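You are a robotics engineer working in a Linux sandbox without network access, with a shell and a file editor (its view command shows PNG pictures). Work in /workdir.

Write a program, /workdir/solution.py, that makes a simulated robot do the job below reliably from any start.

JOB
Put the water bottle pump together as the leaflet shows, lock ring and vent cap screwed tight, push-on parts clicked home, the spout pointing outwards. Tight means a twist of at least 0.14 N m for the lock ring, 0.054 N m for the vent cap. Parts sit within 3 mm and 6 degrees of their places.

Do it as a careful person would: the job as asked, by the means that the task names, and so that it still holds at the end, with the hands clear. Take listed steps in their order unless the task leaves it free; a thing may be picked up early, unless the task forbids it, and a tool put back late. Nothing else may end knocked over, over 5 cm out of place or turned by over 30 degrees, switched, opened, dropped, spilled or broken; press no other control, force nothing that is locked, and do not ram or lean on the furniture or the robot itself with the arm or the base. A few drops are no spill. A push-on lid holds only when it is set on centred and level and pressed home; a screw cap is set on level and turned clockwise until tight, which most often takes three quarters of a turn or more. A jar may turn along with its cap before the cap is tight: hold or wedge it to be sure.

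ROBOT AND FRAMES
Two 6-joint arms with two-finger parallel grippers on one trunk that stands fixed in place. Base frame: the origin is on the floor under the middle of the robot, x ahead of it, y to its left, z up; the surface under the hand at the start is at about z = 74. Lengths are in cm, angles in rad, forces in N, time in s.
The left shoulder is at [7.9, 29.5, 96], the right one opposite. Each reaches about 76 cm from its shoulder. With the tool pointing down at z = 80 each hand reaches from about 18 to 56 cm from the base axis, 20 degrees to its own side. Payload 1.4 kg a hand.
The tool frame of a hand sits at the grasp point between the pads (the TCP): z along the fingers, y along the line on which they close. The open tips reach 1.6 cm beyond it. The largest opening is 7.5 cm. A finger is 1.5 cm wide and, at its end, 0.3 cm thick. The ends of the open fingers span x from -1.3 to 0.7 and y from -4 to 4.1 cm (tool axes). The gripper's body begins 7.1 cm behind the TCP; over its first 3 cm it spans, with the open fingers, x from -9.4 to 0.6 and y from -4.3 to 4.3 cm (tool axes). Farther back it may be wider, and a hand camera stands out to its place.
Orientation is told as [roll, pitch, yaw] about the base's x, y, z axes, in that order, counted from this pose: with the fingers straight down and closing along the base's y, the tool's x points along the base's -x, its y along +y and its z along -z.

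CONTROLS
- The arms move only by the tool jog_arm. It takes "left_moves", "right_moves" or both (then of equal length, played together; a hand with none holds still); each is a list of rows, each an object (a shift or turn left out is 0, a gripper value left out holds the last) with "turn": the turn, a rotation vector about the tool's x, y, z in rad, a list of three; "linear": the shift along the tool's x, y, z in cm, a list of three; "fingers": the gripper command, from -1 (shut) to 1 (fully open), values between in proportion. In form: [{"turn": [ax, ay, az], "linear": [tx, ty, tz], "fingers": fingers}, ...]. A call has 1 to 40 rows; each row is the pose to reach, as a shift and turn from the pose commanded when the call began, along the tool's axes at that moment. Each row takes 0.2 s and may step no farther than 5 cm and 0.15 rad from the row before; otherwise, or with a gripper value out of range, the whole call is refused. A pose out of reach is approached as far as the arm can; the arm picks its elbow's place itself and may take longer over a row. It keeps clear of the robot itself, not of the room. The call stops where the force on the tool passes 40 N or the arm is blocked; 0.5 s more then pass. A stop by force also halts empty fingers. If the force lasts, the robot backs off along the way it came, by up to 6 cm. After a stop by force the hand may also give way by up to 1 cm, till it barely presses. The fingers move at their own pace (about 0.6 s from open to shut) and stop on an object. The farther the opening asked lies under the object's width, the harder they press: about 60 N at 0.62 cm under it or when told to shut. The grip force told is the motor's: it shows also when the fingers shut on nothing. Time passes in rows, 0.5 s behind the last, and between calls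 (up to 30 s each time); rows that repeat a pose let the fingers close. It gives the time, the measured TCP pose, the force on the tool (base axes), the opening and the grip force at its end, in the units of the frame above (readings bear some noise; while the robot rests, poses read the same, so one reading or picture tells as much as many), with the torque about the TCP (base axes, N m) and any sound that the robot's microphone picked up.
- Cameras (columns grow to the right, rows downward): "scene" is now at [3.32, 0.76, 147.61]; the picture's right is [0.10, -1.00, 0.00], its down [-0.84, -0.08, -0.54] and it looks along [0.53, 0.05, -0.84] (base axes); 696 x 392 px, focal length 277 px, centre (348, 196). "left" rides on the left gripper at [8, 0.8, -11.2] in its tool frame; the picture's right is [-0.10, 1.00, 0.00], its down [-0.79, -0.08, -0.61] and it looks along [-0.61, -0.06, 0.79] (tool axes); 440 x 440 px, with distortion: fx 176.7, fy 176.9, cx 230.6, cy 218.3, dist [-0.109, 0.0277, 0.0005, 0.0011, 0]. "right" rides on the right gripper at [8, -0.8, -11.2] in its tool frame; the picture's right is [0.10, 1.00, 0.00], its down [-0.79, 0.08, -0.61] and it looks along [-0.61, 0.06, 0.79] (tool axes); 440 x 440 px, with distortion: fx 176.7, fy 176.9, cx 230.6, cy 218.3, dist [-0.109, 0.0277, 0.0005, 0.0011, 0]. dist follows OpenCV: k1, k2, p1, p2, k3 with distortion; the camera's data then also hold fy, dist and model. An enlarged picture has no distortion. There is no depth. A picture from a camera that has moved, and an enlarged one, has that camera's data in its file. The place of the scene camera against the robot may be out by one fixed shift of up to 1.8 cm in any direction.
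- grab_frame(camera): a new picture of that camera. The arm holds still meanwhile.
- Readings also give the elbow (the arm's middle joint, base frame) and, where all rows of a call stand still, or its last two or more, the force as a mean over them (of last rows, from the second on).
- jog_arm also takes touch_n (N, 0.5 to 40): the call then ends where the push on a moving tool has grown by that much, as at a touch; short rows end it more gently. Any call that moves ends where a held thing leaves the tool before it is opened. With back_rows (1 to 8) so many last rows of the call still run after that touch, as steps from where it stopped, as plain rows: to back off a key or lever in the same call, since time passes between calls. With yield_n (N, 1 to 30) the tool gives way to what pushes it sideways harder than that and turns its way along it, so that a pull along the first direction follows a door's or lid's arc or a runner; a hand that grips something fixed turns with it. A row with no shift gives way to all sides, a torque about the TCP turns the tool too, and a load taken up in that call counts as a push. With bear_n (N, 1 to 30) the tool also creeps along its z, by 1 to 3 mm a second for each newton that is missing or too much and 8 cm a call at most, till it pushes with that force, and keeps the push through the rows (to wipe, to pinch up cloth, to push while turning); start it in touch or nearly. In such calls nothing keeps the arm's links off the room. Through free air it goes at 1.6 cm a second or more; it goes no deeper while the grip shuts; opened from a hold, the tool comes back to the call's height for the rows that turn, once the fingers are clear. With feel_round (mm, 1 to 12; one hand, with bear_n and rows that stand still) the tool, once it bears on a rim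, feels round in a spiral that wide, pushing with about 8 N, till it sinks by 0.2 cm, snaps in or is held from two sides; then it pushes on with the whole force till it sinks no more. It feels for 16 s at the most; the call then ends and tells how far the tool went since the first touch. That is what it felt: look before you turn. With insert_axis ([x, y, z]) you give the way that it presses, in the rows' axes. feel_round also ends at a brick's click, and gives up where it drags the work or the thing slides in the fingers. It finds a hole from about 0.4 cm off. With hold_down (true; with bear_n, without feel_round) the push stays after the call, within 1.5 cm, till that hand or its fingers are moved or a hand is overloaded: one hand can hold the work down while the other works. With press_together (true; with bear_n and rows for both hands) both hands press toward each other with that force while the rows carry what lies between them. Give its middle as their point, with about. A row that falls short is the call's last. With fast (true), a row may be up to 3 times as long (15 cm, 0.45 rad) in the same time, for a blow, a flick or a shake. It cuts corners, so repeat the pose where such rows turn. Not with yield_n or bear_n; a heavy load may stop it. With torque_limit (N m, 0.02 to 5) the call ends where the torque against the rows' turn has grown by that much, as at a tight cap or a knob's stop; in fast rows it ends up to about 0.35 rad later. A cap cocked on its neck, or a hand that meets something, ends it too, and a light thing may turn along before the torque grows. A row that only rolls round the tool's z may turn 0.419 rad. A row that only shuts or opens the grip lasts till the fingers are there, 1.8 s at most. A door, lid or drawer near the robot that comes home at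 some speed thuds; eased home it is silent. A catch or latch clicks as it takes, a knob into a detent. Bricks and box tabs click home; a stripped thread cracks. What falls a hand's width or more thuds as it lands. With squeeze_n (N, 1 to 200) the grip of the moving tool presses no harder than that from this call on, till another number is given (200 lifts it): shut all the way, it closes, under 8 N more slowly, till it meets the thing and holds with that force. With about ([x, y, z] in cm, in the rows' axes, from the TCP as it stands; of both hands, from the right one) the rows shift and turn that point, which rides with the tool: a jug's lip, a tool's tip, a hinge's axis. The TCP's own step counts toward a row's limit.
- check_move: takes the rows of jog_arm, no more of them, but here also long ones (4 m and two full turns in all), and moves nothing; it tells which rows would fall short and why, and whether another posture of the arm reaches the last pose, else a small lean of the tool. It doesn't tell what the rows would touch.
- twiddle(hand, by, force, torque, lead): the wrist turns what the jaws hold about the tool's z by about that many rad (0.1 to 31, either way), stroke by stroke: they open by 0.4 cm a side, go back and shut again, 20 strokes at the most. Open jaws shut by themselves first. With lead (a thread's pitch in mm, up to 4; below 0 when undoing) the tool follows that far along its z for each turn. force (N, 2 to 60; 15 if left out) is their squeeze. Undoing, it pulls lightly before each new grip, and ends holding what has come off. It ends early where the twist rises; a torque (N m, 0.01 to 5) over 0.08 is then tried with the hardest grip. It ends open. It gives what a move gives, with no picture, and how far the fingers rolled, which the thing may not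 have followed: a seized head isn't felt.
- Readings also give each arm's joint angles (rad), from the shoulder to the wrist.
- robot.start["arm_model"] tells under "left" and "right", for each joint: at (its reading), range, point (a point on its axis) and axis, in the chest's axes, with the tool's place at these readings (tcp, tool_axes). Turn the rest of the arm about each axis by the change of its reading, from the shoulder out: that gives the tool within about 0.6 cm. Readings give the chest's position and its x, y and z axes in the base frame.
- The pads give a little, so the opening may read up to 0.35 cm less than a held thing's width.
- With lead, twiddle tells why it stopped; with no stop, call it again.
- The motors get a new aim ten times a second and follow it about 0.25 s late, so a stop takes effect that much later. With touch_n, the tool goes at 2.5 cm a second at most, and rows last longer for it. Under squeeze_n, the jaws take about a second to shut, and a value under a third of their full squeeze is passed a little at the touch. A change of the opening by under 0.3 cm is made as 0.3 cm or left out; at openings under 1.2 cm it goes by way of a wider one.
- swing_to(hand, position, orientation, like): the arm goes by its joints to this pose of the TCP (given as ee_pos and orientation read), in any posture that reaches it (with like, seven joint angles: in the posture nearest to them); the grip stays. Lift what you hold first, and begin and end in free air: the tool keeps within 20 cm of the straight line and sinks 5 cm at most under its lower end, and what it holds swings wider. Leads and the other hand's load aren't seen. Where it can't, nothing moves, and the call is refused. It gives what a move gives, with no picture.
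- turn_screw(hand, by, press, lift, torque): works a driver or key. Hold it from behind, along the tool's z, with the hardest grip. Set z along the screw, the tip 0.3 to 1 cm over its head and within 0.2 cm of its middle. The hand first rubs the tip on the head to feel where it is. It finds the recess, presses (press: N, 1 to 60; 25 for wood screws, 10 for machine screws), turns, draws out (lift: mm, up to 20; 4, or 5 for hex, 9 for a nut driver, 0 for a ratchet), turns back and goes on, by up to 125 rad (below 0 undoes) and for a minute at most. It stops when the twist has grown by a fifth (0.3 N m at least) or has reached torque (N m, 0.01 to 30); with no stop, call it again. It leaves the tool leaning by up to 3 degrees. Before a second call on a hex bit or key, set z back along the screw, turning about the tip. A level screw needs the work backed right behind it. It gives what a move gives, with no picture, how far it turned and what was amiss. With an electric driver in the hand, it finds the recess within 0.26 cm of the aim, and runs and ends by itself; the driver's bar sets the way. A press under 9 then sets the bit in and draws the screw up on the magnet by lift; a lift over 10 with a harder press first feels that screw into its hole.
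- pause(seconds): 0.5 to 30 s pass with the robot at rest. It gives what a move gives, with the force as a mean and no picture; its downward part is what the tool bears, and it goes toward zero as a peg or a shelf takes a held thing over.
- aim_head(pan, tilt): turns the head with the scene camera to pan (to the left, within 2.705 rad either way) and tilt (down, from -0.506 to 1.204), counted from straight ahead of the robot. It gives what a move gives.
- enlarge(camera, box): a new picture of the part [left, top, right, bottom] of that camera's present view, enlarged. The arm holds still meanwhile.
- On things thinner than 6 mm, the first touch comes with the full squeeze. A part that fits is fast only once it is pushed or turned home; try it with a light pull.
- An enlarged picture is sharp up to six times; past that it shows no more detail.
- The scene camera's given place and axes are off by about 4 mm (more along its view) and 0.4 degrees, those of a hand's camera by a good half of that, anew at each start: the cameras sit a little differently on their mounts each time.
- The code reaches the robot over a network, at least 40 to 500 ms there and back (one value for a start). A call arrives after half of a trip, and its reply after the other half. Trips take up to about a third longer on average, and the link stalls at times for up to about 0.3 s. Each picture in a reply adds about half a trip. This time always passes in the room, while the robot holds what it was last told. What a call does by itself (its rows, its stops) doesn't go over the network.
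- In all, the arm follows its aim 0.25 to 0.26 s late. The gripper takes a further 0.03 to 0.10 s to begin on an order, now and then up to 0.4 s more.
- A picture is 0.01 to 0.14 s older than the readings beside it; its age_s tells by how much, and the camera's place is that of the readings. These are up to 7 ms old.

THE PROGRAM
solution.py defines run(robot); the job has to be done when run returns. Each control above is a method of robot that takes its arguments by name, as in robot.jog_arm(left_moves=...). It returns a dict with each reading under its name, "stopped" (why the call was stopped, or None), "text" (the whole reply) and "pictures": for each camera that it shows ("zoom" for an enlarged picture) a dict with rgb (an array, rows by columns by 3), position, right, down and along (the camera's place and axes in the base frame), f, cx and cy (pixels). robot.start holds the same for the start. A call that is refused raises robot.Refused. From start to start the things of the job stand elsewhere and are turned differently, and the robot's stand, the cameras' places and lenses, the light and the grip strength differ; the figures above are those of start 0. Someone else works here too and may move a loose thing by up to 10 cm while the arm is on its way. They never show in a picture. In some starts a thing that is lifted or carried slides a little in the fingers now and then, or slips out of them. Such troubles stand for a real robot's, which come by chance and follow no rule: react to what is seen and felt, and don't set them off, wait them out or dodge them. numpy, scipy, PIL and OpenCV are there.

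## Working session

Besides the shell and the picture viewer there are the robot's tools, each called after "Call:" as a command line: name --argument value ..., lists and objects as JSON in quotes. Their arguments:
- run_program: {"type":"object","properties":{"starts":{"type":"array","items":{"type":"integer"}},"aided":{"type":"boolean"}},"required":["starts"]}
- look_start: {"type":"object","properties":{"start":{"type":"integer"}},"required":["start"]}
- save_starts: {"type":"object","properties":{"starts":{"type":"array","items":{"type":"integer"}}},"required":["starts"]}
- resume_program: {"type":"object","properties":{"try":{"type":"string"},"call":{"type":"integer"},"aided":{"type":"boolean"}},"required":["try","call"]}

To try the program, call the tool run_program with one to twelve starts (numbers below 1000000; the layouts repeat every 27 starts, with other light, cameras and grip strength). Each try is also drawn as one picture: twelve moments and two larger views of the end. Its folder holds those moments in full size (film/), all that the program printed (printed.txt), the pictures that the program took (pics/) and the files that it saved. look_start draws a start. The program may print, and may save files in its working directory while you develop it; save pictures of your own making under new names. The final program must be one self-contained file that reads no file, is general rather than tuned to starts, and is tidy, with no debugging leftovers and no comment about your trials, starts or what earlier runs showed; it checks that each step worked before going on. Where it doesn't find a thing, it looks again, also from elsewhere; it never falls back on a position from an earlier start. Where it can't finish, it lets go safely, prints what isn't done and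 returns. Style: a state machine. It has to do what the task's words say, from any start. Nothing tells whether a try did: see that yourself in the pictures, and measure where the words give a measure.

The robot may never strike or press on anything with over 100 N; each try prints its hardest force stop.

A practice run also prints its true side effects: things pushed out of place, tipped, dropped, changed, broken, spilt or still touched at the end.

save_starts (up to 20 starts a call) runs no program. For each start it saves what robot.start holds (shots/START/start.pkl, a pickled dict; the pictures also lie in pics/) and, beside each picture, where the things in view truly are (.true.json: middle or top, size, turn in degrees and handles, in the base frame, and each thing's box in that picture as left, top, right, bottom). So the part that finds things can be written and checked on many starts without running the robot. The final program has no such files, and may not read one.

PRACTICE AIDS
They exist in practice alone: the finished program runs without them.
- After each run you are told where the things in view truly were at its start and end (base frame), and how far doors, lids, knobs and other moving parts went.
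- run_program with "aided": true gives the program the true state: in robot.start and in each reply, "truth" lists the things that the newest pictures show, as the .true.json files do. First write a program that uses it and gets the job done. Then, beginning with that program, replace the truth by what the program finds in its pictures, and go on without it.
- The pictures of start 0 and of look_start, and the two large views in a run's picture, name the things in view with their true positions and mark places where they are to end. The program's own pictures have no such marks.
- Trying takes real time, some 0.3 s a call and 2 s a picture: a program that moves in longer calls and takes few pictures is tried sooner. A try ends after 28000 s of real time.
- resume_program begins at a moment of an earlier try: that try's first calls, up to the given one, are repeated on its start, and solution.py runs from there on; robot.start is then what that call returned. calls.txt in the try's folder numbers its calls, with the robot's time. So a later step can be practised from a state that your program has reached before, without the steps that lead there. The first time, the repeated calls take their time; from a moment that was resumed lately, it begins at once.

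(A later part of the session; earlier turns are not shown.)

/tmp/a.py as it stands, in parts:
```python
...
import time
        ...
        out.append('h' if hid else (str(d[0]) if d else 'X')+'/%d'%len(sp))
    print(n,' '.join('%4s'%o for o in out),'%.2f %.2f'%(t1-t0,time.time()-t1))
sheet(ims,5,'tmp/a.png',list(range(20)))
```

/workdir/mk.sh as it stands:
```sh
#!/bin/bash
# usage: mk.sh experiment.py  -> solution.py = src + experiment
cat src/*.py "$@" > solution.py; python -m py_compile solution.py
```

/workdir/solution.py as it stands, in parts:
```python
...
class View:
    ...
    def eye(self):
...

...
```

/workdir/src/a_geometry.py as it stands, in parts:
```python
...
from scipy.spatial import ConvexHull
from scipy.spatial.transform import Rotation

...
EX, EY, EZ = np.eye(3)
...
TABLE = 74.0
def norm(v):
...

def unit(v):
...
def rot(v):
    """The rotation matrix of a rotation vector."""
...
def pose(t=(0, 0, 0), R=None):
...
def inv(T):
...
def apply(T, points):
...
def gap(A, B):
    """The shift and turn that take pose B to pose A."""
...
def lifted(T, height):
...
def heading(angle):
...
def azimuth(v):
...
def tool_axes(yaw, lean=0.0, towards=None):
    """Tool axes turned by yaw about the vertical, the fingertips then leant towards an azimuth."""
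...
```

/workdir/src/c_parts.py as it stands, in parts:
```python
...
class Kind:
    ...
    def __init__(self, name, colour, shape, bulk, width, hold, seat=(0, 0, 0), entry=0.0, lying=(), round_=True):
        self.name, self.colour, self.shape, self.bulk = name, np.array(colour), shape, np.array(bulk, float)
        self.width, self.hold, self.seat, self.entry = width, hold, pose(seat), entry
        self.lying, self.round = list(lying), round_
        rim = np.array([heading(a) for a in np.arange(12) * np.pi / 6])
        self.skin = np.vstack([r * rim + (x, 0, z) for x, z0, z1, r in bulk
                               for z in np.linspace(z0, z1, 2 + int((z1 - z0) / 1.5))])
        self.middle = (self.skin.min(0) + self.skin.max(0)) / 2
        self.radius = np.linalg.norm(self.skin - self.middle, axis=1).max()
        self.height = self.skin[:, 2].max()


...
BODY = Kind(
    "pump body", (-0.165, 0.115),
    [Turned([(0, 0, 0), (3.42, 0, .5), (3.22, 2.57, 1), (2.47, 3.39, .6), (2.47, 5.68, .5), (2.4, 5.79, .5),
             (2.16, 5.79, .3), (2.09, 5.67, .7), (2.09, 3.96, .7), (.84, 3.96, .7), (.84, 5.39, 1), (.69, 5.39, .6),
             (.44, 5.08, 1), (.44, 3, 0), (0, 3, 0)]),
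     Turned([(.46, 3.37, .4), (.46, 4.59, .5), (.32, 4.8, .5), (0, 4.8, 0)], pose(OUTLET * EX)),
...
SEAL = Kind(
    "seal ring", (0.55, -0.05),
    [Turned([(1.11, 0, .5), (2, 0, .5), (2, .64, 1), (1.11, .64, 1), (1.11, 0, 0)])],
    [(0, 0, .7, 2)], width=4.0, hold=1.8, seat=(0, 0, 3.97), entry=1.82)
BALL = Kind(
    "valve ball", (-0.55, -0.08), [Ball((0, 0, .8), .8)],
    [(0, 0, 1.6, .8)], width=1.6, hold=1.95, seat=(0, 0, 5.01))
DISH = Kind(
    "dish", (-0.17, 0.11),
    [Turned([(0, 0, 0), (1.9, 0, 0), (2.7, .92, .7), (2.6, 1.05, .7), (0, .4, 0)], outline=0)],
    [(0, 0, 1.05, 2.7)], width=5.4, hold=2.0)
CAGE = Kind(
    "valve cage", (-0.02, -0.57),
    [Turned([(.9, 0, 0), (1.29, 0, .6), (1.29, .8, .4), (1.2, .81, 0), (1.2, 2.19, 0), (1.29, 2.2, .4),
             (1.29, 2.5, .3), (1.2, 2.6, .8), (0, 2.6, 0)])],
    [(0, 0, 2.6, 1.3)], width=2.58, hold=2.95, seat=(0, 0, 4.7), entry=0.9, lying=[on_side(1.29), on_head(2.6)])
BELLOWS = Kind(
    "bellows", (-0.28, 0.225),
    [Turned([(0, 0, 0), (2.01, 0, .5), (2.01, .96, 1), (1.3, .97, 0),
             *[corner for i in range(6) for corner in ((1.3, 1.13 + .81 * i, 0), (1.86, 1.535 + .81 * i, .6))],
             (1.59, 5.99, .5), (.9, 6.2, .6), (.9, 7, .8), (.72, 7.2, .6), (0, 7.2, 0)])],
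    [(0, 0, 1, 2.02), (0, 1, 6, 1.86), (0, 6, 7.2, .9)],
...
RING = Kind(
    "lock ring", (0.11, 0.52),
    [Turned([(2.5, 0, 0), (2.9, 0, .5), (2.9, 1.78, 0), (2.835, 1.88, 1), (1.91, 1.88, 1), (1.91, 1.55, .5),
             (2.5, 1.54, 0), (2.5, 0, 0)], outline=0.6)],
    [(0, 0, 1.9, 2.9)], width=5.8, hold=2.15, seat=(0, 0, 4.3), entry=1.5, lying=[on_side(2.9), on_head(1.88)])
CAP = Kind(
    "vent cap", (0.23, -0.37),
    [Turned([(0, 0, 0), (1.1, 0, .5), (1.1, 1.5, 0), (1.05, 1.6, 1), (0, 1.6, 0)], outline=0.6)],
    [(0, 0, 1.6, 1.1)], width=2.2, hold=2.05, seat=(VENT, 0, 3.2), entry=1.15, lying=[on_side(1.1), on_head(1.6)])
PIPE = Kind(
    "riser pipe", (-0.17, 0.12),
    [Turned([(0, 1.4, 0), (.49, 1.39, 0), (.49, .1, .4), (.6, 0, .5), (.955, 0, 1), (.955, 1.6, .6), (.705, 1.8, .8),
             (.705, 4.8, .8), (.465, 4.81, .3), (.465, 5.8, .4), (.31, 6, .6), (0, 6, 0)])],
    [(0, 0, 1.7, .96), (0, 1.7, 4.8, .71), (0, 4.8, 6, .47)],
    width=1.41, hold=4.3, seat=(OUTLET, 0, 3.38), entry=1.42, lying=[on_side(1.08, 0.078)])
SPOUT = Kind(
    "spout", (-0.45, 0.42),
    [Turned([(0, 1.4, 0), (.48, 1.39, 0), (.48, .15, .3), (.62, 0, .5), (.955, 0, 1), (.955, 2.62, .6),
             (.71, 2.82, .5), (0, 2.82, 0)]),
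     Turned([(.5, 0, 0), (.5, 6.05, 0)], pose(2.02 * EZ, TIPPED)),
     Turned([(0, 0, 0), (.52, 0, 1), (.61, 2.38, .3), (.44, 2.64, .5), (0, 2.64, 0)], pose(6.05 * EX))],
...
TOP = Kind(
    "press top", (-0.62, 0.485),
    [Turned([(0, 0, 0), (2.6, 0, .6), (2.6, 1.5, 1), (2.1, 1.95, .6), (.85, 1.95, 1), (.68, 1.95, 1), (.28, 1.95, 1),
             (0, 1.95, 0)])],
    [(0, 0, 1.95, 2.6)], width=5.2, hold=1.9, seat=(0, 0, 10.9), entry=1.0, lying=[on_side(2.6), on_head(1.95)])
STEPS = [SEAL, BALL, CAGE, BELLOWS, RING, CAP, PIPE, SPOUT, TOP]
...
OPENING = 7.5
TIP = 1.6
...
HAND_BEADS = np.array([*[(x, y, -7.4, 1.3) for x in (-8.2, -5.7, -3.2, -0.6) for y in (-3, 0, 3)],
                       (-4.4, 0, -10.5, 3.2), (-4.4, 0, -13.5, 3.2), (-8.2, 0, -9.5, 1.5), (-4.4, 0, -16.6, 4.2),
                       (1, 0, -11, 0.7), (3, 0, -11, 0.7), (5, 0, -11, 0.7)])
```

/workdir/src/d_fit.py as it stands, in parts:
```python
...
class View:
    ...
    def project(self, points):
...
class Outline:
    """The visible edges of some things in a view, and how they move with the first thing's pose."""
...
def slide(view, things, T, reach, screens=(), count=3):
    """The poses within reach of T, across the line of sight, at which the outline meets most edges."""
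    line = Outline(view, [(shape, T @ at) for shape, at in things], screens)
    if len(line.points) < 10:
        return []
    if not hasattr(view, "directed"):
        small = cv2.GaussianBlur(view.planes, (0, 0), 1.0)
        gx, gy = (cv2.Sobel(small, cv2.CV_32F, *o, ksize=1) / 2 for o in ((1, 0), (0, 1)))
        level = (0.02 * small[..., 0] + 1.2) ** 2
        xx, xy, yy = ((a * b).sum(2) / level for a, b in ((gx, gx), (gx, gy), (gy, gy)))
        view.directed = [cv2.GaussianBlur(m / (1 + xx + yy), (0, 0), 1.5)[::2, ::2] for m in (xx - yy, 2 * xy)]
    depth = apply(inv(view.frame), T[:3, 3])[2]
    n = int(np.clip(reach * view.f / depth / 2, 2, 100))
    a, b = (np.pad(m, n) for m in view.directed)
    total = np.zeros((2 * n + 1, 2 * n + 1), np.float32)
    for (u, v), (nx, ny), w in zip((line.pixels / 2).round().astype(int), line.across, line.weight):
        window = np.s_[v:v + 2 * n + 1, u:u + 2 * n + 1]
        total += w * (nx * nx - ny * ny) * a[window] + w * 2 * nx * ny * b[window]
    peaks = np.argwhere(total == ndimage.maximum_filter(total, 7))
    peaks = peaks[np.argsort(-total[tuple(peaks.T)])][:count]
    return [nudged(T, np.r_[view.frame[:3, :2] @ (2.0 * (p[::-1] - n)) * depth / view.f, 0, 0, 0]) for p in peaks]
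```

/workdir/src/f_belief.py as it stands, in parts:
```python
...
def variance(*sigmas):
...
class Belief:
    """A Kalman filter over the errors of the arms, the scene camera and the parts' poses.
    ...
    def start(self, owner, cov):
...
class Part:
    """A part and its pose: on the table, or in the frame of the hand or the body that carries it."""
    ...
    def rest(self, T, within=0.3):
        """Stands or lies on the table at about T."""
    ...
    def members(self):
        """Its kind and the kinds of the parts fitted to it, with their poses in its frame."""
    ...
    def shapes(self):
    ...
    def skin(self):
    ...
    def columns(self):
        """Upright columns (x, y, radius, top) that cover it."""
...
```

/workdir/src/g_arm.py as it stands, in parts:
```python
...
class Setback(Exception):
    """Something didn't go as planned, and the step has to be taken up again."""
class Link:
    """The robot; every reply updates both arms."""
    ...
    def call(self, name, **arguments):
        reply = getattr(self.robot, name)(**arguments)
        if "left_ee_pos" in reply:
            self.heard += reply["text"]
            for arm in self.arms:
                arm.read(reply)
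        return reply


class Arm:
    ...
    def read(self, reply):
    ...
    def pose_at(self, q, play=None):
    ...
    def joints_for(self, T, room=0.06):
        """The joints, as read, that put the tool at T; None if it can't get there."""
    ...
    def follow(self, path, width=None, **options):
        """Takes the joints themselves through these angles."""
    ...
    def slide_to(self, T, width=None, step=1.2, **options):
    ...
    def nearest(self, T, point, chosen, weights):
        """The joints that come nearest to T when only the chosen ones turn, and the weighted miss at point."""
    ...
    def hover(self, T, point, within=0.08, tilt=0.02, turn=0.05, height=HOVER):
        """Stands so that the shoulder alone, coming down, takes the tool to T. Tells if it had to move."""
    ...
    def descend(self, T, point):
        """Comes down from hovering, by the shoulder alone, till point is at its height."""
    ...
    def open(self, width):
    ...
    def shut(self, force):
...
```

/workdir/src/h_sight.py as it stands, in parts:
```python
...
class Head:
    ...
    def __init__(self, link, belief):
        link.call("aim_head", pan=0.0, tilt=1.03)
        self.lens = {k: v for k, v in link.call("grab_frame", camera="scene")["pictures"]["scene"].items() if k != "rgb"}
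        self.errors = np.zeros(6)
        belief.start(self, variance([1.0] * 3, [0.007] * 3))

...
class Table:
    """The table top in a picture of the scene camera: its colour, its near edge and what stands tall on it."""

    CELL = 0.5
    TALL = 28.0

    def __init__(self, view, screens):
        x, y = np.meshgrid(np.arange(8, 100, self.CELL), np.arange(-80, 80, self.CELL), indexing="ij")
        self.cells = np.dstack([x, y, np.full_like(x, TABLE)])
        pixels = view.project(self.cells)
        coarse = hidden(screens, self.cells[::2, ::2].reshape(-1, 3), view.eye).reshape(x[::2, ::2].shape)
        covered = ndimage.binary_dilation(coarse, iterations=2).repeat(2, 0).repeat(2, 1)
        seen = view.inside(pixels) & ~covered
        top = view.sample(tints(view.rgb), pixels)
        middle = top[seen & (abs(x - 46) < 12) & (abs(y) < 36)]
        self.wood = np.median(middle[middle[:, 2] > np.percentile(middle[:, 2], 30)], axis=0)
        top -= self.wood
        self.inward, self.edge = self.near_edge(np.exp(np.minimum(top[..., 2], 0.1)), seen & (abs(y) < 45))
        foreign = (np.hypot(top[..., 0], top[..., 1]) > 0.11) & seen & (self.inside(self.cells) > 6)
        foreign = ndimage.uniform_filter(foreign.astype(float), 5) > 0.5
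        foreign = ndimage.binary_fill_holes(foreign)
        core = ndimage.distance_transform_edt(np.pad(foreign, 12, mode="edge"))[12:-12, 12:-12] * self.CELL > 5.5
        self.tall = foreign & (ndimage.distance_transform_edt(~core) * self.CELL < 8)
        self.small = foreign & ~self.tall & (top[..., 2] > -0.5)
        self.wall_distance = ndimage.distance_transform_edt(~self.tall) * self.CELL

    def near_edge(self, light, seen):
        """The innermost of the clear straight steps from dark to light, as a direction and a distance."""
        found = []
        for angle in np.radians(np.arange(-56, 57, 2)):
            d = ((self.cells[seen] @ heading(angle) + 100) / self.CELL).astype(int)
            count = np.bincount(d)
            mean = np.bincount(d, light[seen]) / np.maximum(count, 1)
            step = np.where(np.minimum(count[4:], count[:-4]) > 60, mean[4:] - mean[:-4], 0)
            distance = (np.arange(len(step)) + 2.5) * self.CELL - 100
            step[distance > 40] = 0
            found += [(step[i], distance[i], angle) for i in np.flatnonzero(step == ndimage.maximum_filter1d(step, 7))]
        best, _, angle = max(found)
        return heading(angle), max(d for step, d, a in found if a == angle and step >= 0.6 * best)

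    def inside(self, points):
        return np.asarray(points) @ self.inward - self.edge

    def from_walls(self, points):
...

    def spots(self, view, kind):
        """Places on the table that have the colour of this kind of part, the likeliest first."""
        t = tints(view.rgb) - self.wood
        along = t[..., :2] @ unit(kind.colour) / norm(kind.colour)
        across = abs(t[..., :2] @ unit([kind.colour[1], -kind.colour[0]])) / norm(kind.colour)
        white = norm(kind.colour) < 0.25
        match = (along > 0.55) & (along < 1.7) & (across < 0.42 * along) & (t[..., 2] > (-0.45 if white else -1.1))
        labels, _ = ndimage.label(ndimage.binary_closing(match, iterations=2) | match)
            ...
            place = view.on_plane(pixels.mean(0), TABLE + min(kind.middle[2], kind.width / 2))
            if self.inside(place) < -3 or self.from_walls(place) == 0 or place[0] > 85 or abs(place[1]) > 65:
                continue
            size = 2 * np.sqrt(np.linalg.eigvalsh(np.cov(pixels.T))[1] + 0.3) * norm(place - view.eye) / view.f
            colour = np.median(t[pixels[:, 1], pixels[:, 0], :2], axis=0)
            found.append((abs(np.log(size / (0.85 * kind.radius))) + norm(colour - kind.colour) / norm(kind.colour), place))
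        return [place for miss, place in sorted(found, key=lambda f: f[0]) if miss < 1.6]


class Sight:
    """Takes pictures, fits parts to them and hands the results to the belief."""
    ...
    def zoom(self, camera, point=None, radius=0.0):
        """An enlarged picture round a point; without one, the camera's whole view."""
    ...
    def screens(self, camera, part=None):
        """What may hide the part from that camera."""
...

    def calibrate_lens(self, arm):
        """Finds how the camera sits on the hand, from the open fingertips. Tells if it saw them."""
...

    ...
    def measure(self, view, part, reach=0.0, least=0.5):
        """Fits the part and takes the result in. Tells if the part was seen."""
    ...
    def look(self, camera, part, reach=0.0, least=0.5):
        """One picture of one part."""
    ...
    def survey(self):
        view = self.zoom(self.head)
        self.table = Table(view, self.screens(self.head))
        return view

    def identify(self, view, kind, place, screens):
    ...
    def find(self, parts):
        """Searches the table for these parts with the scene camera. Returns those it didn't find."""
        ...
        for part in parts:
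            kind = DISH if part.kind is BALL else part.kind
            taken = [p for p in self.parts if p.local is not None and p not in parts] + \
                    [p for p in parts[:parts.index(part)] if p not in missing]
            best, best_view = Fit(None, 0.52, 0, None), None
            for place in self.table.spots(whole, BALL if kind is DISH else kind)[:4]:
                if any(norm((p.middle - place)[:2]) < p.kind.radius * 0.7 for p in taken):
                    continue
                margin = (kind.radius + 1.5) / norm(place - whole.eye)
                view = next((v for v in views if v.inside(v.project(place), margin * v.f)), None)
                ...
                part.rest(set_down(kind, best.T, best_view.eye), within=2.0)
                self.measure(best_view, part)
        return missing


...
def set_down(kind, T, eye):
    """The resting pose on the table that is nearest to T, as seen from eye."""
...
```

View /workdir/tmp/a.png

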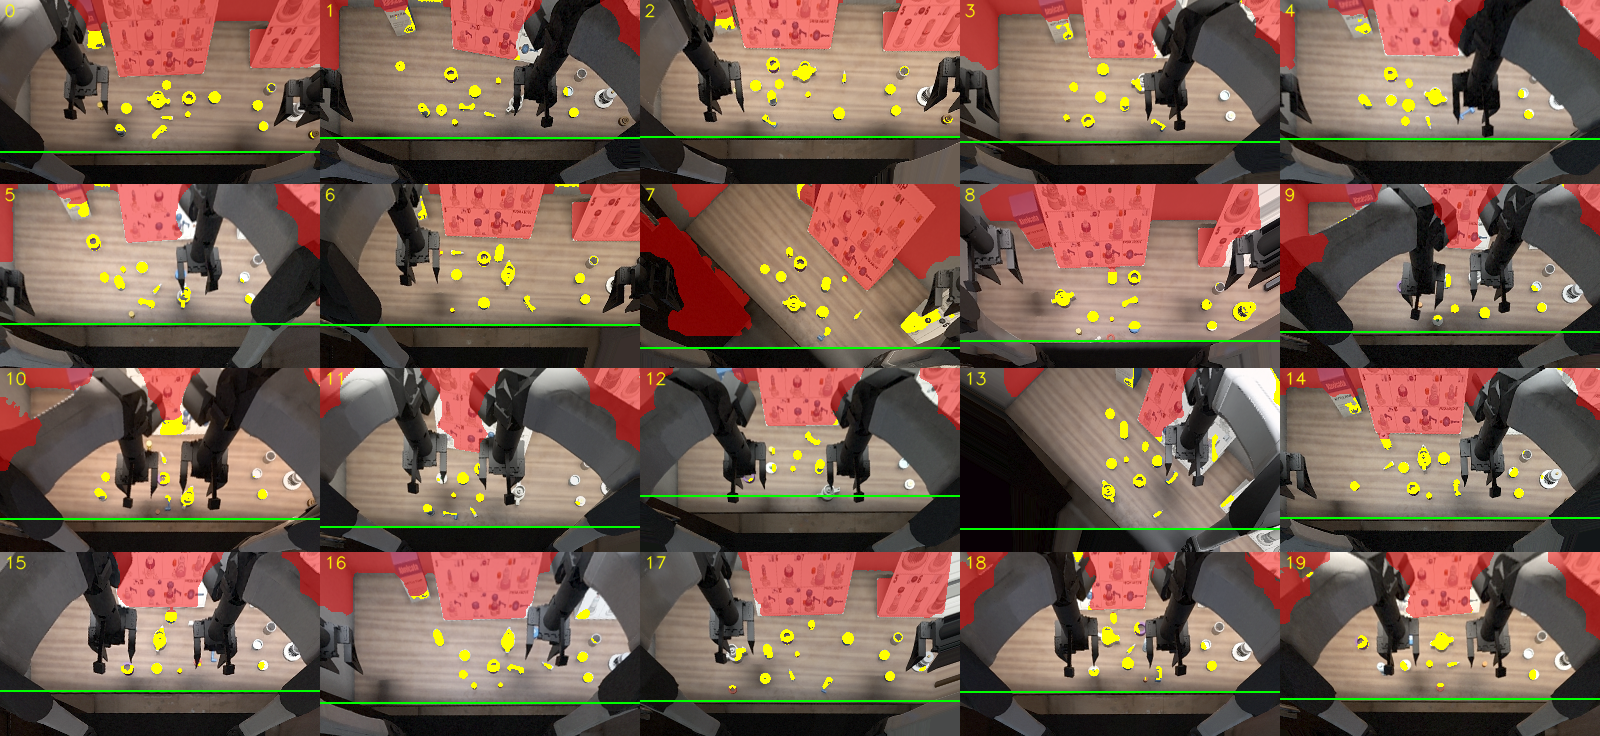

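```bash
cd /workdir; python - <<'E'
s=open('/workdir/src/h_sight.py').read()
a=s.index("    def near_edge"); b=s.index("    def inside(self, points)")
s=s[:a]+'''    def near_edge(self, light, seen):
        """The innermost of the sharp straight steps from dark to light, as a direction and a distance."""
        slope = np.dstack(np.gradient(light))[seen]
        found = [(0.3, self.CHEST, 0.0)]
        for angle in np.radians(np.arange(-56, 57)):
            d = ((self.cells[seen] @ heading(angle) + 100) / self.CELL).astype(int)
            count = np.bincount(d)
            step = np.bincount(d, np.clip(slope @ heading(angle)[:2] / 0.12, -1, 1)) / np.maximum(count, 90)
            distance = (np.arange(len(step)) + 0.5) * self.CELL - 100
            step[distance > 40] = 0
            found += [(step[i], distance[i], angle) for i in np.flatnonzero(step == ndimage.maximum_filter1d(step, 7))]
        best, _, angle = max(found)
        return heading(angle), max(d for step, d, a in found if abs(a - angle) < 0.02 and step >= 0.6 * best)

'''+s[b:]
s=s.replace("self.near_edge(np.exp(np.minimum(top[..., 2], 0.1)), seen & (abs(y) < 45))","self.near_edge(top[..., 2], seen & (abs(y) < 50) & (x > self.CHEST))")
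s=s.replace("    TALL = 28.0\n","    TALL = 28.0\n    CHEST = 21.0        # the robot's chest hides what is nearer\n")
s=s.replace('''            size = 2 * np.sqrt(np.linalg.eigvalsh(np.cov(pixels.T))[1] + 0.3) * norm(place - view.eye) / view.f
            colour = np.median(t[pixels[:, 1], pixels[:, 0], :2], axis=0)
            found.append((abs(np.log(size / (0.85 * kind.radius))) + norm(colour - kind.colour) / norm(kind.colour), place))
        return [place for miss, place in sorted(found, key=lambda f: f[0]) if miss < 1.6]
''','''            size = 4 * np.sqrt(np.linalg.eigvalsh(np.cov(pixels.T)) + 0.3) * norm(place - view.eye) / view.f
            colour = np.median(t[pixels[:, 1], pixels[:, 0], :2], axis=0)
            miss = norm(np.log(size / (kind.across, 1.7 * kind.radius))) + norm(colour - kind.colour) / norm(kind.colour)
            found.append((miss, place))
        return [place for miss, place in sorted(found, key=lambda f: f[0]) if miss < 2]
''')
s=s.replace('''            for place in self.table.spots(whole, BALL if kind is DISH else kind)[:4]:
                if any(norm((p.middle - place)[:2]) < p.kind.radius * 0.7 for p in taken):
                    continue
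''','''            spots = [place for place in self.table.spots(whole, BALL if kind is DISH else kind)
                     if all(norm((p.middle - place)[:2]) > p.kind.across / 2 + 0.5 for p in taken)]
            for place in spots[:5]:
''').replace('''            kind = DISH if part.kind is BALL else part.kind
''','''            kind = part.kind
''')
open('/workdir/src/h_sight.py','w').write(s)
s=open('/workdir/src/c_parts.py').read()
s=s.replace("        self.height = self.skin[:, 2].max()\n","        self.height, self.across = self.skin[:, 2].max(), np.ptp(self.skin[:, 1])\n")
open('/workdir/src/c_parts.py','w').write(s)
s=open('/tmp/a.py').read().replace("'%.2f %.2f'%(t1-t0,time.time()-t1)","round(np.degrees(azimuth(t.inward))),t.edge")
open('/tmp/a.py','w').write(s)
E
python /tmp/a.py
```

```text
0  0/8  0/1  0/1  0/1 0/11  0/1  0/2 0/11  0/3  0/2 0 23.75
1    h  0/1  0/1  0/2 0/18  0/1  0/2 0/12  0/7  0/3 0 30.25
2  0/9  0/1  0/1    h 0/13  0/1  0/1 0/12  0/3  0/2 0 31.25
3  0/5  0/1  0/1  0/1  0/8  0/1    h    h  0/4  0/2 0 28.75
4  0/7  0/1  0/1  0/1  0/9  0/1    h 0/14    h  0/2 0 30.25
5  0/9  0/1    .  0/2  0/8  0/1  0/1 0/13  1/6    h 0 29.75
6  0/9    h  0/1    h 0/11  0/1  0/1 1/16  0/4  0/2 0 29.25
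7  0/8  0/1  0/1  0/1  0/7  0/1  0/3 0/15  0/3  0/2 -45 14.25
8 0/12  X/0  0/1  0/2  0/9  0/1  0/1 X/14  0/4  0/2 -4 26.25
9    h  0/1  0/1    h 0/14    h    h    h    h  0/1 0 25.25
10  0/7  0/1    h    h 0/12  0/2  X/0 0/10  1/5    h 0 23.75
11    h  0/1    h    h 0/20  0/1  0/1 0/14  0/4  0/3 -5 26.75
12  0/5  0/1  0/1  0/1 0/17  0/1  0/1    h  0/2    h 0 28.75
13  0/7  0/1  0/1  0/2  0/7  0/1  0/4 0/15  0/4  0/3 -45 15.25
14 0/10  0/1  0/1  0/2 0/13  0/1    h 1/15  0/3  0/2 0 24.25
15  0/8  0/1  0/1    h    h  0/1  0/1    h    h  0/2 0 30.25
16 0/11  0/1  0/1  0/1  0/5  0/1  0/1 0/10  0/3    h 0 23.75
17 0/11  0/1  0/1  0/2 0/13  0/1  0/2 0/14  0/3  0/2 0 24.75
18  0/8    h  0/1  0/1    h  0/1  0/2 0/12  0/6  0/3 0 29.75
19  0/9  0/1  0/1  0/2    h  0/1  0/2 0/12    h    h 0 25.75
```

```bash
cd /workdir; python - <<'E'
s=open('/workdir/src/h_sight.py').read()
s=s.replace("if self.inside(place) < -3 or","if self.inside(place) < -10 or")
s=s.replace('''        view = self.zoom(self.head)
        self.table = Table(view, self.screens(self.head))
        return view
''','''        view = self.zoom(self.head)
        self.table = Table(view, self.screens(self.head))
        return view
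''')
s=s.replace('''    def spots(self, view, kind):''','''    def account_for(self, view, parts):
        """Makes columns (x, y, radius, top) of the small things that are none of the parts."""
        outlines = [apply(part.pose, part.skin()) for part in parts]
        self.edge = min([self.edge] + [(p @ self.inward).min() - 1.5 for p in outlines])
        shadows = np.vstack([view.eye + (p - view.eye) * (TABLE - view.eye[2]) / (p[:, 2:] - view.eye[2])
                             for p in outlines])
        labels, count = ndimage.label(ndimage.binary_closing(self.small, iterations=2))
        self.strangers = np.zeros((0, 4))
        for i in range(count):
            cells = self.cells[labels == i + 1]
            centre = cells.mean(0)
            if len(cells) > 12 and np.linalg.norm(shadows - centre, axis=1).min() > 3.5:
                radius = min(np.linalg.norm(cells - centre, axis=1).max(), 8) + 0.5
                self.strangers = np.vstack([self.strangers, (*centre[:2], radius, TABLE + min(1.3 * radius, 8))])

    def spots(self, view, kind):''')
s=s.replace('''                self.measure(best_view, part)
        return missing''','''                self.measure(best_view, part)
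        self.table.account_for(whole, [p for p in self.parts if p.local is not None and p.parent is None])
        return missing''')
open('/workdir/src/h_sight.py','w').write(s)
E
cat > src/i_plan.py <<'E'


# ---------------------------------------------------------------- planning

class Room:
    """What one arm has to keep clear of, as things stand."""

    def __init__(self, sight, arm, leave_out=(), other=None):
        self.arm, self.table = arm, sight.table
        standing = [p for p in sight.parts if p.local is not None and p.parent is None and p not in leave_out]
        self.columns = np.vstack([self.table.strangers, *(part.columns() for part in standing)])
        if other is None:
            partner = next(a for a in sight.link.arms if a is not arm)
            other = partner.beads()
        self.other = other

    def distance(self, beads):
        """The least distance from these spheres to the things on the table."""
        beads = beads[beads[:, 2] - beads[:, 3] < TABLE + Table.TALL + 3]
        if not len(beads):
            return 9.0
        wall = np.maximum(self.table.from_walls(beads), beads[:, 2] - TABLE - Table.TALL) - beads[:, 3]
        aside = cdist(beads[:, :2], self.columns[:, :2]) - self.columns[:, 2]
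        over = beads[:, 2:3] - self.columns[:, 3]
        d = np.hypot(np.maximum(aside, 0), np.maximum(over, 0)) + np.minimum(np.maximum(aside, over), 0)
        return min(wall.min() + 0.5, (d - beads[:, 3:]).min(initial=9.0))

    def clearance(self, q, width=None, carried=None, low=False):
        """The arm's least distance from anything. With low, the fingers may come down to the table."""
        beads = self.arm.beads(q, width)
        if carried is not None:
            beads = np.vstack([np.c_[apply(self.arm.pose_at(q), carried), np.full(len(carried), 0.1)], beads])
        height = (beads[:, 2] - beads[:, 3] - TABLE)[-BULKY_BEADS if low else 0:].min()
        near = self.other[self.other[:, 3] > 1] if abs(self.other[0, 1] - beads[0, 1]) > 25 else self.other
        partner = (cdist(beads[:, :3], near[:, :3]) - beads[:, 3:] - near[:, 3]).min()
        trunk = (np.hypot(np.maximum(beads[:, 0] - 11, 0), np.maximum(abs(beads[:, 1]) - 16, 0)) - beads[:, 3]).min()
        return min(self.distance(beads), height, partner, trunk)

    def along(self, path, **how):
        """The least clearance on the way through these joint angles."""
        least = np.inf
        for a, b in zip(path, path[1:]):
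            count = 1 + int((abs(b - a) * (50, 50, 40, 25, 18, 12)).max() / 2)
            least = min(least, *(self.clearance(a + (b - a) * (i + 1) / count, **how) for i in range(count)))
        return least

    def route(self, goal, width, carried):
        """Joint angles that lead to the goal well clear of everything."""
        arm, how = self.arm, dict(width=width, carried=carried)
        enough = min(2.5, self.clearance(arm.q, **how) - 0.2, self.clearance(goal, **how) - 0.2)

        def raised(q, by):
            return np.clip(q + by * np.array([0, -1, 0.1, 0.6, 0, 0]), arm.chain.low + 0.06, arm.chain.high - 0.06)

        def drawn_in(q, by):
            return q + by * (np.r_[q[0], arm.home[1:]] - q)

        vias = [[]] + [[raised(arm.q, by), raised(goal, by)] for by in (0.1, 0.2, 0.35)]
        vias += [[raised(arm.q, a), drawn_in(raised(arm.q, a), b), drawn_in(raised(goal, a), b), raised(goal, a)]
                 for a in (0.03, 0.15, 0.3) for b in (0.5, 1.0)]
        best = (-np.inf, None)
        for via in vias:
            best = max(best, (self.along([arm.q, *via, goal], **how), [*via, goal]), key=lambda b: b[0])
            if best[0] >= enough:
                break
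        if best[0] < min(0.5, enough - 0.5):
            raise Setback(f"no clear way for the {arm.side} arm")
        return best[1]


class Grasp:
    """A way to take a part: the arm, the tool's pose in the part's frame, and the widths."""

    def __init__(self, arm, part, T, width, slant):
        self.arm, self.tool, self.width, self.slant = arm, inv(part.pose) @ T, width, slant
        self.opening = min(width + 1.8, OPENING)
        self.rise = max(apply(part.pose, part.kind.skin)[:, 2].max() + 2.2 - apply(T, TIP * EZ)[2], 3.5)

    def above(self, T):
        """Where the hand waits before it goes down to T."""
        return pose(T[:3, 3] + self.rise * (EZ - 0.6 * T[:3, 2] * (1, 1, 0)), T[:3, :3])


def tip_at(place, R):
    """The tool pose with these axes whose fingertips' lowest point is at place."""
    return pose(place - R @ (0.1 - 0.6 * np.clip(R[2, 0] / 0.55, -1, 1), 0, TIP), R)


def grasps(arm, part):
    """The ways in which the arm might take the part where it is."""
    kind, T = part.kind, part.pose
    ahead = azimuth(T[:3, 3] - arm.chain.points[0])
    if abs(T[2, 2]) > 0.9 and kind is not SPOUT:
        foot = apply(T, kind.skin)[:, 2].min()
        place = np.r_[T[:2, 3], foot + kind.hold - TIP]
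        for lean in (0, 0.2, 0.4, 0.6, 0.78):
            for turn in np.arange(-1.8, 1.9, 0.3) if lean < 0.3 else np.arange(-0.9, 1, 0.3):
                yield Grasp(arm, part, tip_at(place, tool_axes(ahead + turn, lean)), kind.width, lean)
        return
    axis = unit(T[:3, 0 if kind is SPOUT else 2] * (1, 1, 0))
    for sense in (1, -1):
        spot, width = {SPOUT: ((3.55 - 0.35 * sense, 0, 2.02), 1.0), PIPE: ((0, 0, 0.75), 1.91)}.get(
            kind, ((0, 0, min(kind.height / 2, 2.3)), kind.width))
        centre = apply(T, spot)
        for lean in (0, 0.2, -0.2, 0.45, 0.75):
            for roll in (0, 0.25, -0.25, 0.5, -0.5):
                R = rot(axis * roll) @ tool_axes(azimuth(sense * axis), lean)
                depth = min(0.7, (centre[2] - TABLE - 0.17 - abs(R[2, 1]) * (width / 2 + 1.1)) / np.cos(roll))
                if depth > 0.05:
                    place = centre - depth * rot(axis * roll) @ EZ
                    yield Grasp(arm, part, tip_at(place, R), width, np.hypot(lean, 2 * roll))


def standing(room, grasp, T, carried=None):
    """How well the arm can go down to tool pose T and up again: the clearance, or None if it can't."""
    down, up = room.arm.joints_for(T, 0.1), room.arm.joints_for(grasp.above(T), 0.08)
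    if down is None or up is None:
        return None
    clear = min(room.clearance(q, grasp.opening, low=True) for q in (down, (down + up) / 2, up))
    return min(clear, 2.5, 8 * room.arm.chain.room(down)) if clear > 0.5 else None
E
python - <<'E'
s=open('/workdir/src/a_geometry.py').read()
s=s.replace("from scipy.spatial.transform","from scipy.spatial.distance import cdist\nfrom scipy.spatial.transform")
open('/workdir/src/a_geometry.py','w').write(s)
s=open('/workdir/src/c_parts.py').read()
s+="BULKY_BEADS = len(HAND_BEADS) + 10      # those of the hand, its camera and the arm's links\n"
open('/workdir/src/c_parts.py','w').write(s)
E
cat > src/j_hands.py <<'E'


# ---------------------------------------------------------------- taking and putting

class Lost(Setback):
    """A part isn't where it was believed to be."""

    def __init__(self, part):
        super().__init__(f"the {part.kind.name} is not where it was")
        self.part = part


class Hands:
    """The two arms' everyday skills."""

    def __init__(self, robot):
        self.link, self.belief = Link(robot), Belief()
        self.arms = [Arm(self.link, side, self.belief) for side in ("left", "right")]
        self.parts = {kind: Part(kind, self.belief) for kind in (BODY, DISH, *STEPS)}
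        self.body = self.parts[BODY]
        self.sight = Sight(self.link, self.belief, list(self.parts.values()))

    def partner(self, arm):
        return self.arms[arm is self.arms[0]]

    def room(self, arm, leave_out=(), alone=False):
        partner = self.partner(arm)
        return Room(self.sight, arm, leave_out, partner.beads(partner.home) if alone else None)

    def travel(self, arm, goal, width=None):
        """Goes to these joint angles by a clear way."""
        carried = None if arm.load is None else apply(arm.load.local, arm.load.skin())
        arm.follow(self.room(arm).route(goal, max(arm.width, width or 0), carried), width)
        self.check_load(arm)

    def park(self, arm):
        if abs(arm.q - arm.home).max() > 0.1:
            self.travel(arm, arm.home)

    def check_load(self, arm):
        part = arm.load
        if part is not None and arm.width < 0.6 * arm.held_width:
            arm.load, part.parent, part.local = None, None, None
            raise Lost(part)

    def viewpoint(self, arm, point, turn, lean, distance):
        """Joints from which the hand's camera sees the point just ahead of the fingers; None if there are none."""
        R = tool_axes(azimuth(point - arm.chain.points[0]) + turn, lean)
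        lens = arm.mount[:3, 3]
        q = arm.joints_for(pose(point - R @ (lens + distance * unit(np.array([3.5, 0, 1.5]) - lens)), R), 0.1)
        return q if q is not None and self.room(arm).clearance(q) > 3.5 else None

    def calibrate(self, arm):
        """Learns the arm's errors by looking at the parts from a few sides."""
        self.park(self.partner(arm))
        loose = [p for p in self.parts.values() if p.local is not None and p.parent is None]
        lens_known, seen = False, 0
        for spot, turn, lean in (((40, 12), 0, 0.15), ((44, 0), 1.2, 0.1), ((40, 28), -1.2, 0.1), ((58, 8), 0, 0.6),
                                 ((34, 0), -0.7, 0.0), ((48, 20), 0.5, 0.4)):
            spot = np.array([spot[0], arm.sign * spot[1], TABLE])
            for part in sorted(loose, key=lambda p: norm(p.middle - spot) - 2 * p.kind.across):
                q = self.viewpoint(arm, part.middle, turn, lean, 25.0)
                if q is not None:
                    self.travel(arm, q, OPENING)
                    lens_known = lens_known or self.sight.calibrate_lens(arm)
                    view = self.sight.zoom(arm, part.middle, 10.0)
                    for near in sorted(loose, key=lambda p: norm(p.middle - part.middle))[:4]:
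                        if view.inside(view.project(near.middle), 25):
                            seen += self.sight.measure(view, near, least=0.6)
                    break
            if seen >= 9:
                break
        return lens_known and seen >= 3

    def choose_grasp(self, part, cost):
        """The grasp with the most room and the least cost, and what cost made of it; cost gives None for a useless one."""
        options = []
        for arm in self.arms:
            room = self.room(arm, [part, part.parent], alone=True)
            for grasp in grasps(arm, part):
                clear = standing(room, grasp, part.pose @ grasp.tool)
                if clear is not None:
                    q = arm.joints_for(part.pose @ grasp.tool)
                    options.append((2 * grasp.slant + 0.25 * abs(q[5]) - clear, grasp))
        best = (np.inf, None, None)
        for own, grasp in sorted(options, key=lambda option: option[0]):
            if own < best[0]:
                more = cost(grasp)
                if more is not None and own + more[0] < best[0]:
                    best = (own + more[0], grasp, more[1])
        return best[1:]

    def take(self, part, grasp, force):
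        """Looks, goes down round the part, looks again and grips."""
        arm, sign = grasp.arm, part.parent or part
        self.park(self.partner(arm))
        planned = part.pose
        self.travel(arm, arm.joints_for(grasp.above(planned @ grasp.tool), 0.03), grasp.opening)
        if not self.sight.look(arm, sign, reach=1.5):
            raise Lost(sign)
        if norm(gap(part.pose, planned) * (1, 1, 1, 5, 5, 5)) > 2.0:
            raise Setback(f"the {part.kind.name} has moved")
        T = part.pose @ grasp.tool
        arm.slide_to(lifted(T, 1.4))
        arm.hover(T, apply(T, TIP * EZ), within=0.25, tilt=0.03)
        if not self.sight.look(arm, sign, least=0.4):
            arm.slide_to(grasp.above(T))
            raise Lost(sign)
        T = part.pose @ grasp.tool
        arm.hover(T, apply(T, TIP * EZ), within=0.12, tilt=0.02)
        arm.descend(T, apply(T, TIP * EZ))
        self.grip(arm, part, grasp.width, force)

    def grip(self, arm, part, width, force):
        """Shuts the fingers on a part that lies between them."""
        local = inv(arm.pose) @ part.pose
        arm.shut(force)
        if not width - 0.6 < arm.width < width + 0.35:
            arm.open(width + 1.8)
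            arm.slide_to(lifted(arm.pose, 4))
            raise Lost(part)
        if part.parent is not None and part in part.parent.fitted:
            part.parent.fitted.remove(part)
        if part.upright and part.kind.round:
            local[1, 3] = local[1, 2] * (local[2, 3] - 0.5) / local[2, 2]
        part.put(arm.pose @ local, arm, variance(0.1, 0.12, 0.12, 0.02, 0.03, 0.03))
        arm.load, arm.held_width = part, arm.width

    def lift(self, arm, height):
        """Lifts what the hand holds, and looks how it sits in the fingers."""
        part, T = arm.load, arm.pose
        arm.slide_to(pose(T[:3, 3] + height * (EZ - 0.6 * T[:3, 2] * (1, 1, 0)), T[:3, :3]))
        self.check_load(arm)

    def release(self, arm, by=1.2):
        arm.open(arm.width + by)
        part, arm.load = arm.load, None
        return part

    def put_down(self, arm, grasp, place):
        """Sets what the hand holds on the table with this pose."""
        part = arm.load
        self.travel(arm, arm.joints_for(grasp.above(place @ grasp.tool), 0.03))
        self.sight.look(arm, part)
        T = lifted(place, -0.05) @ inv(part.local)
        arm.slide_to(lifted(T, 1.4))
        arm.hover(T, place[:3, 3], within=0.5, tilt=0.025, turn=0.1)
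        arm.descend(T, place[:3, 3])
        self.check_load(arm)
        self.release(arm, 1.8)
        part.rest(set_down(part.kind, part.pose, part.pose[:3, 3] + 100 * EZ))
        arm.slide_to(grasp.above(arm.pose))
E
cat > exp/dev.py <<'E'


import pickle,time,traceback,os
np.set_printoptions(precision=2,suppress=True,linewidth=200)
class Dev:
    def __init__(s): s.f=open('log.txt','w'); s.n=0; s.k=0; s.ims=[]; s.t=0; s.truth={}; s.rec=[]; s.t0=time.time(); s.sheets=0; s.job=None
D=None
def log(*a): D.f.write('[%d %.0f] '%(D.n,D.t)+' '.join(str(x) for x in a)+'\n'); D.f.flush()
_call=Link.call
def call(self,name,**k):
    r=_call(self,name,**k); D.n+=1; D.t=r.get('time_s',D.t)
    for t in r.get('truth') or []: D.truth[t['name']]=t
    if 'left_ee_pos' in r:
        D.rec.append((D.n,name,{a:b for a,b in k.items() if not a.endswith('moves')},{a:b for a,b in r.items() if a not in('pictures','truth')},[(a.aim.copy(),a.q.copy(),a.pose) for a in self.arms]))
        extra=[l for l in r['text'].split('\n') if l.strip() and not l.startswith(('time_s','left_','right_','chest','head pan','truth'))]
        if r['stopped'] or extra: log('   REPLY',name,r['stopped'],' | '.join(extra)[:300])
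    return r
Link.call=call
def overlay(view,things,screens,label,size=260):
    im=(255*(view.rgb[:,:,::-1]/255.)**.75).astype(np.uint8); L=Outline(view,things,screens)
    u=np.vstack([view.project(things[0][1][:3,3])[None],L.pixels]); c=(u.min(0)+u.max(0))/2; w=max((u.max(0)-u.min(0)).max()/2*1.15+10,50)
    s=size/(2*w)*(1 if view.camera.side=='scene' else -1); M=np.array([[s,0,size/2-s*c[0]],[0,s,size/2-s*c[1]]])
    im=cv2.warpAffine(im,M,(size,size),flags=cv2.INTER_CUBIC if abs(s)>1 else cv2.INTER_AREA)
    for p in L.pixels@M[:,:2].T+M[:,2]: cv2.circle(im,tuple((p*16).round().astype(int).tolist()),6,(0,255,0),-1,cv2.LINE_AA,4)
    cv2.putText(im,label,(3,12),0,.42,(0,255,255),1,cv2.LINE_AA); os.makedirs('ov',exist_ok=True); cv2.imwrite('ov/%03d.png'%D.k,im)
_fit=Sight.fit
def fit_(self,view,part,reach=0.):
    f=_fit(self,view,part,reach); D.k+=1; d=gap(f.T,part.pose); D.fit=f
    log('  fit#%d'%D.k,view.camera.side[0],part.kind.name,'%.2f'%f.score,f.count,d[:3],np.degrees(d[3:]).round(1))
    overlay(view,[(s,f.T@a) for s,a in part.shapes()],self.screens(view.camera,part),'%d %s %s %.2f'%(D.k,view.camera.side[0],part.kind.name,f.score))
    if KEEP:
        v={k:x for k,x in view.__dict__.items() if k not in('camera','planes','directed')}
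        pickle.dump((v,view.camera.side,part.kind.name,part.pose,f.T,[(k.name,a) for k,a in part.members()],[(a.pose,a.width) for a in self.link.arms]),open('ov/%03d.pkl'%D.k,'wb'))
    return f
Sight.fit=fit_
KEEP=True
def traced(cls,*names):
    for name in names:
        def wrap_(fn,name):
            def g(self,*a,**k):
                log(name,*[x.kind.name if isinstance(x,Part) else x.side if isinstance(x,Arm) else '%s %.2f'%(x.arm.side,x.slant) if isinstance(x,Grasp) else '' for x in a])
                return fn(self,*a,**k)
            return g
        if hasattr(cls,name): setattr(cls,name,wrap_(getattr(cls,name),name))
traced(Hands,'take','put_down','calibrate','park')
def miss_of(arm,T,point):
    return np.r_[apply(arm.pose@inv(T),point)-point,np.degrees(gap(arm.pose,T)[3:])]
_hover=Arm.hover
def hover_(self,T,point,*a,**k):
    n=D.n; r=_hover(self,T,point,*a,**k); q,m=self.nearest(T,point,np.arange(6)==1,np.ones(6))
    log('  hover',self.side[0],D.n-n,'calls; miss',m[:3],np.degrees(m[3:]).round(1),'up %.0f'%(1000*(q[1]-self.q[1])),'lag',((self.aim-self.q)*1000).round().astype(int)); return r
Arm.hover=hover_
_desc=Arm.descend
def desc_(self,T,point,*a,**k):
    r=_desc(self,T,point,*a,**k); log('  descend',miss_of(self,T,point),'F',self.wrench.round()); return r
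Arm.descend=desc_
def checkpoint(job,name):
    r=job.link.robot; job.link.robot=None; kinds={k:k.name for k in (BODY,DISH,*STEPS)}
    class P(pickle.Pickler):
        def persistent_id(s,o): return o.name if isinstance(o,Kind) else ('cls',o.__name__) if isinstance(o,type) and globals().get(o.__name__) is o else None
    with open('cp_%s.pkl'%name,'wb') as f: P(f).dump((job,D.n))
    job.link.robot=r; log('CHECKPOINT',name,D.n)
def restore(robot,path):
    kinds={k.name:k for k in (BODY,DISH,*STEPS)}
    class U(pickle.Unpickler):
        def persistent_load(s,i): return kinds[i] if isinstance(i,str) else globals()[i[1]]
    job,D.n=U(open(path,'rb')).load(); job.link.robot=robot; return job
def report(job):
    for p in job.parts.values():
        t=D.truth.get(p.kind.name)
        if t and p.local is not None: log('  truth',p.kind.name,p.middle-t['centre'])
def dev_run(robot,fn):
    global D
    D=Dev()
    for t in robot.start.get('truth') or []: D.truth[t['name']]=t
    try: fn(robot)
    except Exception: log(traceback.format_exc()); print('EXC',traceback.format_exc()[-300:])
    pickle.dump(D.rec,open('rec.pkl','wb')); log('real %.0f s'%(time.time()-D.t0))
E
cat > exp/e2.py <<'E'

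def main(robot):
    H=Hands(robot); S=H.sight
    for a in H.arms: a.follow([a.home])
    loose=[H.parts[k] for k in (SEAL,DISH,CAGE,RING,CAP,TOP,SPOUT,BELLOWS,BODY,PIPE)]
    log('missing',[p.kind.name for p in S.find(loose)]); report(H); log(S.table.strangers)
    dish,ball=H.parts[DISH],H.parts[BALL]; ball.put(lifted(dish.pose,.4),dish,variance([.03]*3,[.01]*3)); dish.fitted.append(ball)
    for a in H.arms: log(H.calibrate(a),a.mount_error[:3,3],a.errors[:15]*1000,a.errors[21:]); report(H)
    H.park(H.arms[1]); S.find([]); log(S.head.errors)
    checkpoint(H,'cal')
    body=H.body; place=pose((37,11,TABLE),rot(EZ*np.radians(-160)))
    def cost(g):
        c=standing(H.room(g.arm,[body],alone=True),g,place@g.tool)
        return None if c is None else (2.5-c,None)
    g,_=H.choose_grasp(body,cost); H.take(body,g,20); H.lift(g.arm,4); S.look(g.arm,body); H.put_down(g.arm,g,place); S.look(g.arm,body)
    checkpoint(H,'body')
def run(robot): dev_run(robot,main)
E
./mk.sh exp/dev.py exp/e2.py
```

```text
(no output)
```

Call:
run_program --starts '[0]' --aided true

```text
start 0: the program ran to its end; ended at 73 s after 57 calls; force stops 0; side effects: none; picture: runs/011_start0/film.png
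truly, at the start (base frame, cm): pump body middle [49.0, 1.4, 76.9], turned -98.0 degrees; seal ring middle [57.8, -2.6, 74.4], turned -31.0 degrees; valve ball middle [46.4, 17.2, 75.2], turned -120.0 degrees; bellows middle [34.6, 19.7, 77.6], turned 105.0 degrees; valve cage middle [47.1, 29.6, 75.3], turned 165.0 degrees; lock ring middle [50.5, -13.4, 74.9], turned 114.0 degrees; vent cap middle [42.8, -12.9, 74.8], turned 132.0 degrees; riser pipe middle [41.4, -2.6, 74.8], turned 158.0 degrees; spout middle [34.4, 1.0, 74.8], turned 129.0 degrees; press top middle [51.0, -25.9, 75.0], turned -49.0 degrees; new lamp disc middle [37.0, -50.0, 74.9], turned -90.0 degrees; small dish middle [46.4, 17.2, 74.5], turned -120.0 degrees; frosted lens middle [47.0, -47.0, 74.8], turned -90.0 degrees; spot lamp base middle [44.0, -65.0, 76.9], turned -90.0 degrees; reflector middle [55.0, -53.0, 75.2], turned -90.0 degrees; burnt lamp disc middle [33.0, -75.0, 74.9], turned -90.0 degrees
truly, at the end (base frame, cm): pump body middle [38.4, 10.8, 76.9], turned -161.0 degrees; seal ring middle [57.8, -2.6, 74.4], turned -31.0 degrees; valve ball middle [46.4, 17.2, 75.2], turned -120.0 degrees; bellows middle [34.6, 19.7, 77.6], turned 105.0 degrees; valve cage middle [47.1, 29.6, 75.3], turned 165.0 degrees; lock ring middle [50.5, -13.4, 74.9], turned 114.0 degrees; vent cap middle [42.8, -12.9, 74.8], turned 132.0 degrees; riser pipe middle [41.4, -2.6, 74.8], turned 158.0 degrees; spout middle [34.4, 1.0, 74.8], turned 129.0 degrees; press top middle [51.0, -25.9, 75.0], turned -49.0 degrees; small dish middle [46.4, 17.2, 74.5], turned -120.0 degrees; new lamp disc middle [37.0, -50.0, 74.9], turned -90.0 degrees; frosted lens middle [47.0, -47.0, 74.8], turned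 -90.0 degrees; leaflet middle [72.5, 0.3, 87.3], turned -88.0 degrees; reflector middle [55.0, -53.0, 75.2], turned -90.0 degrees; spot lamp base middle [44.0, -65.0, 76.9], turned -90.0 degrees
```

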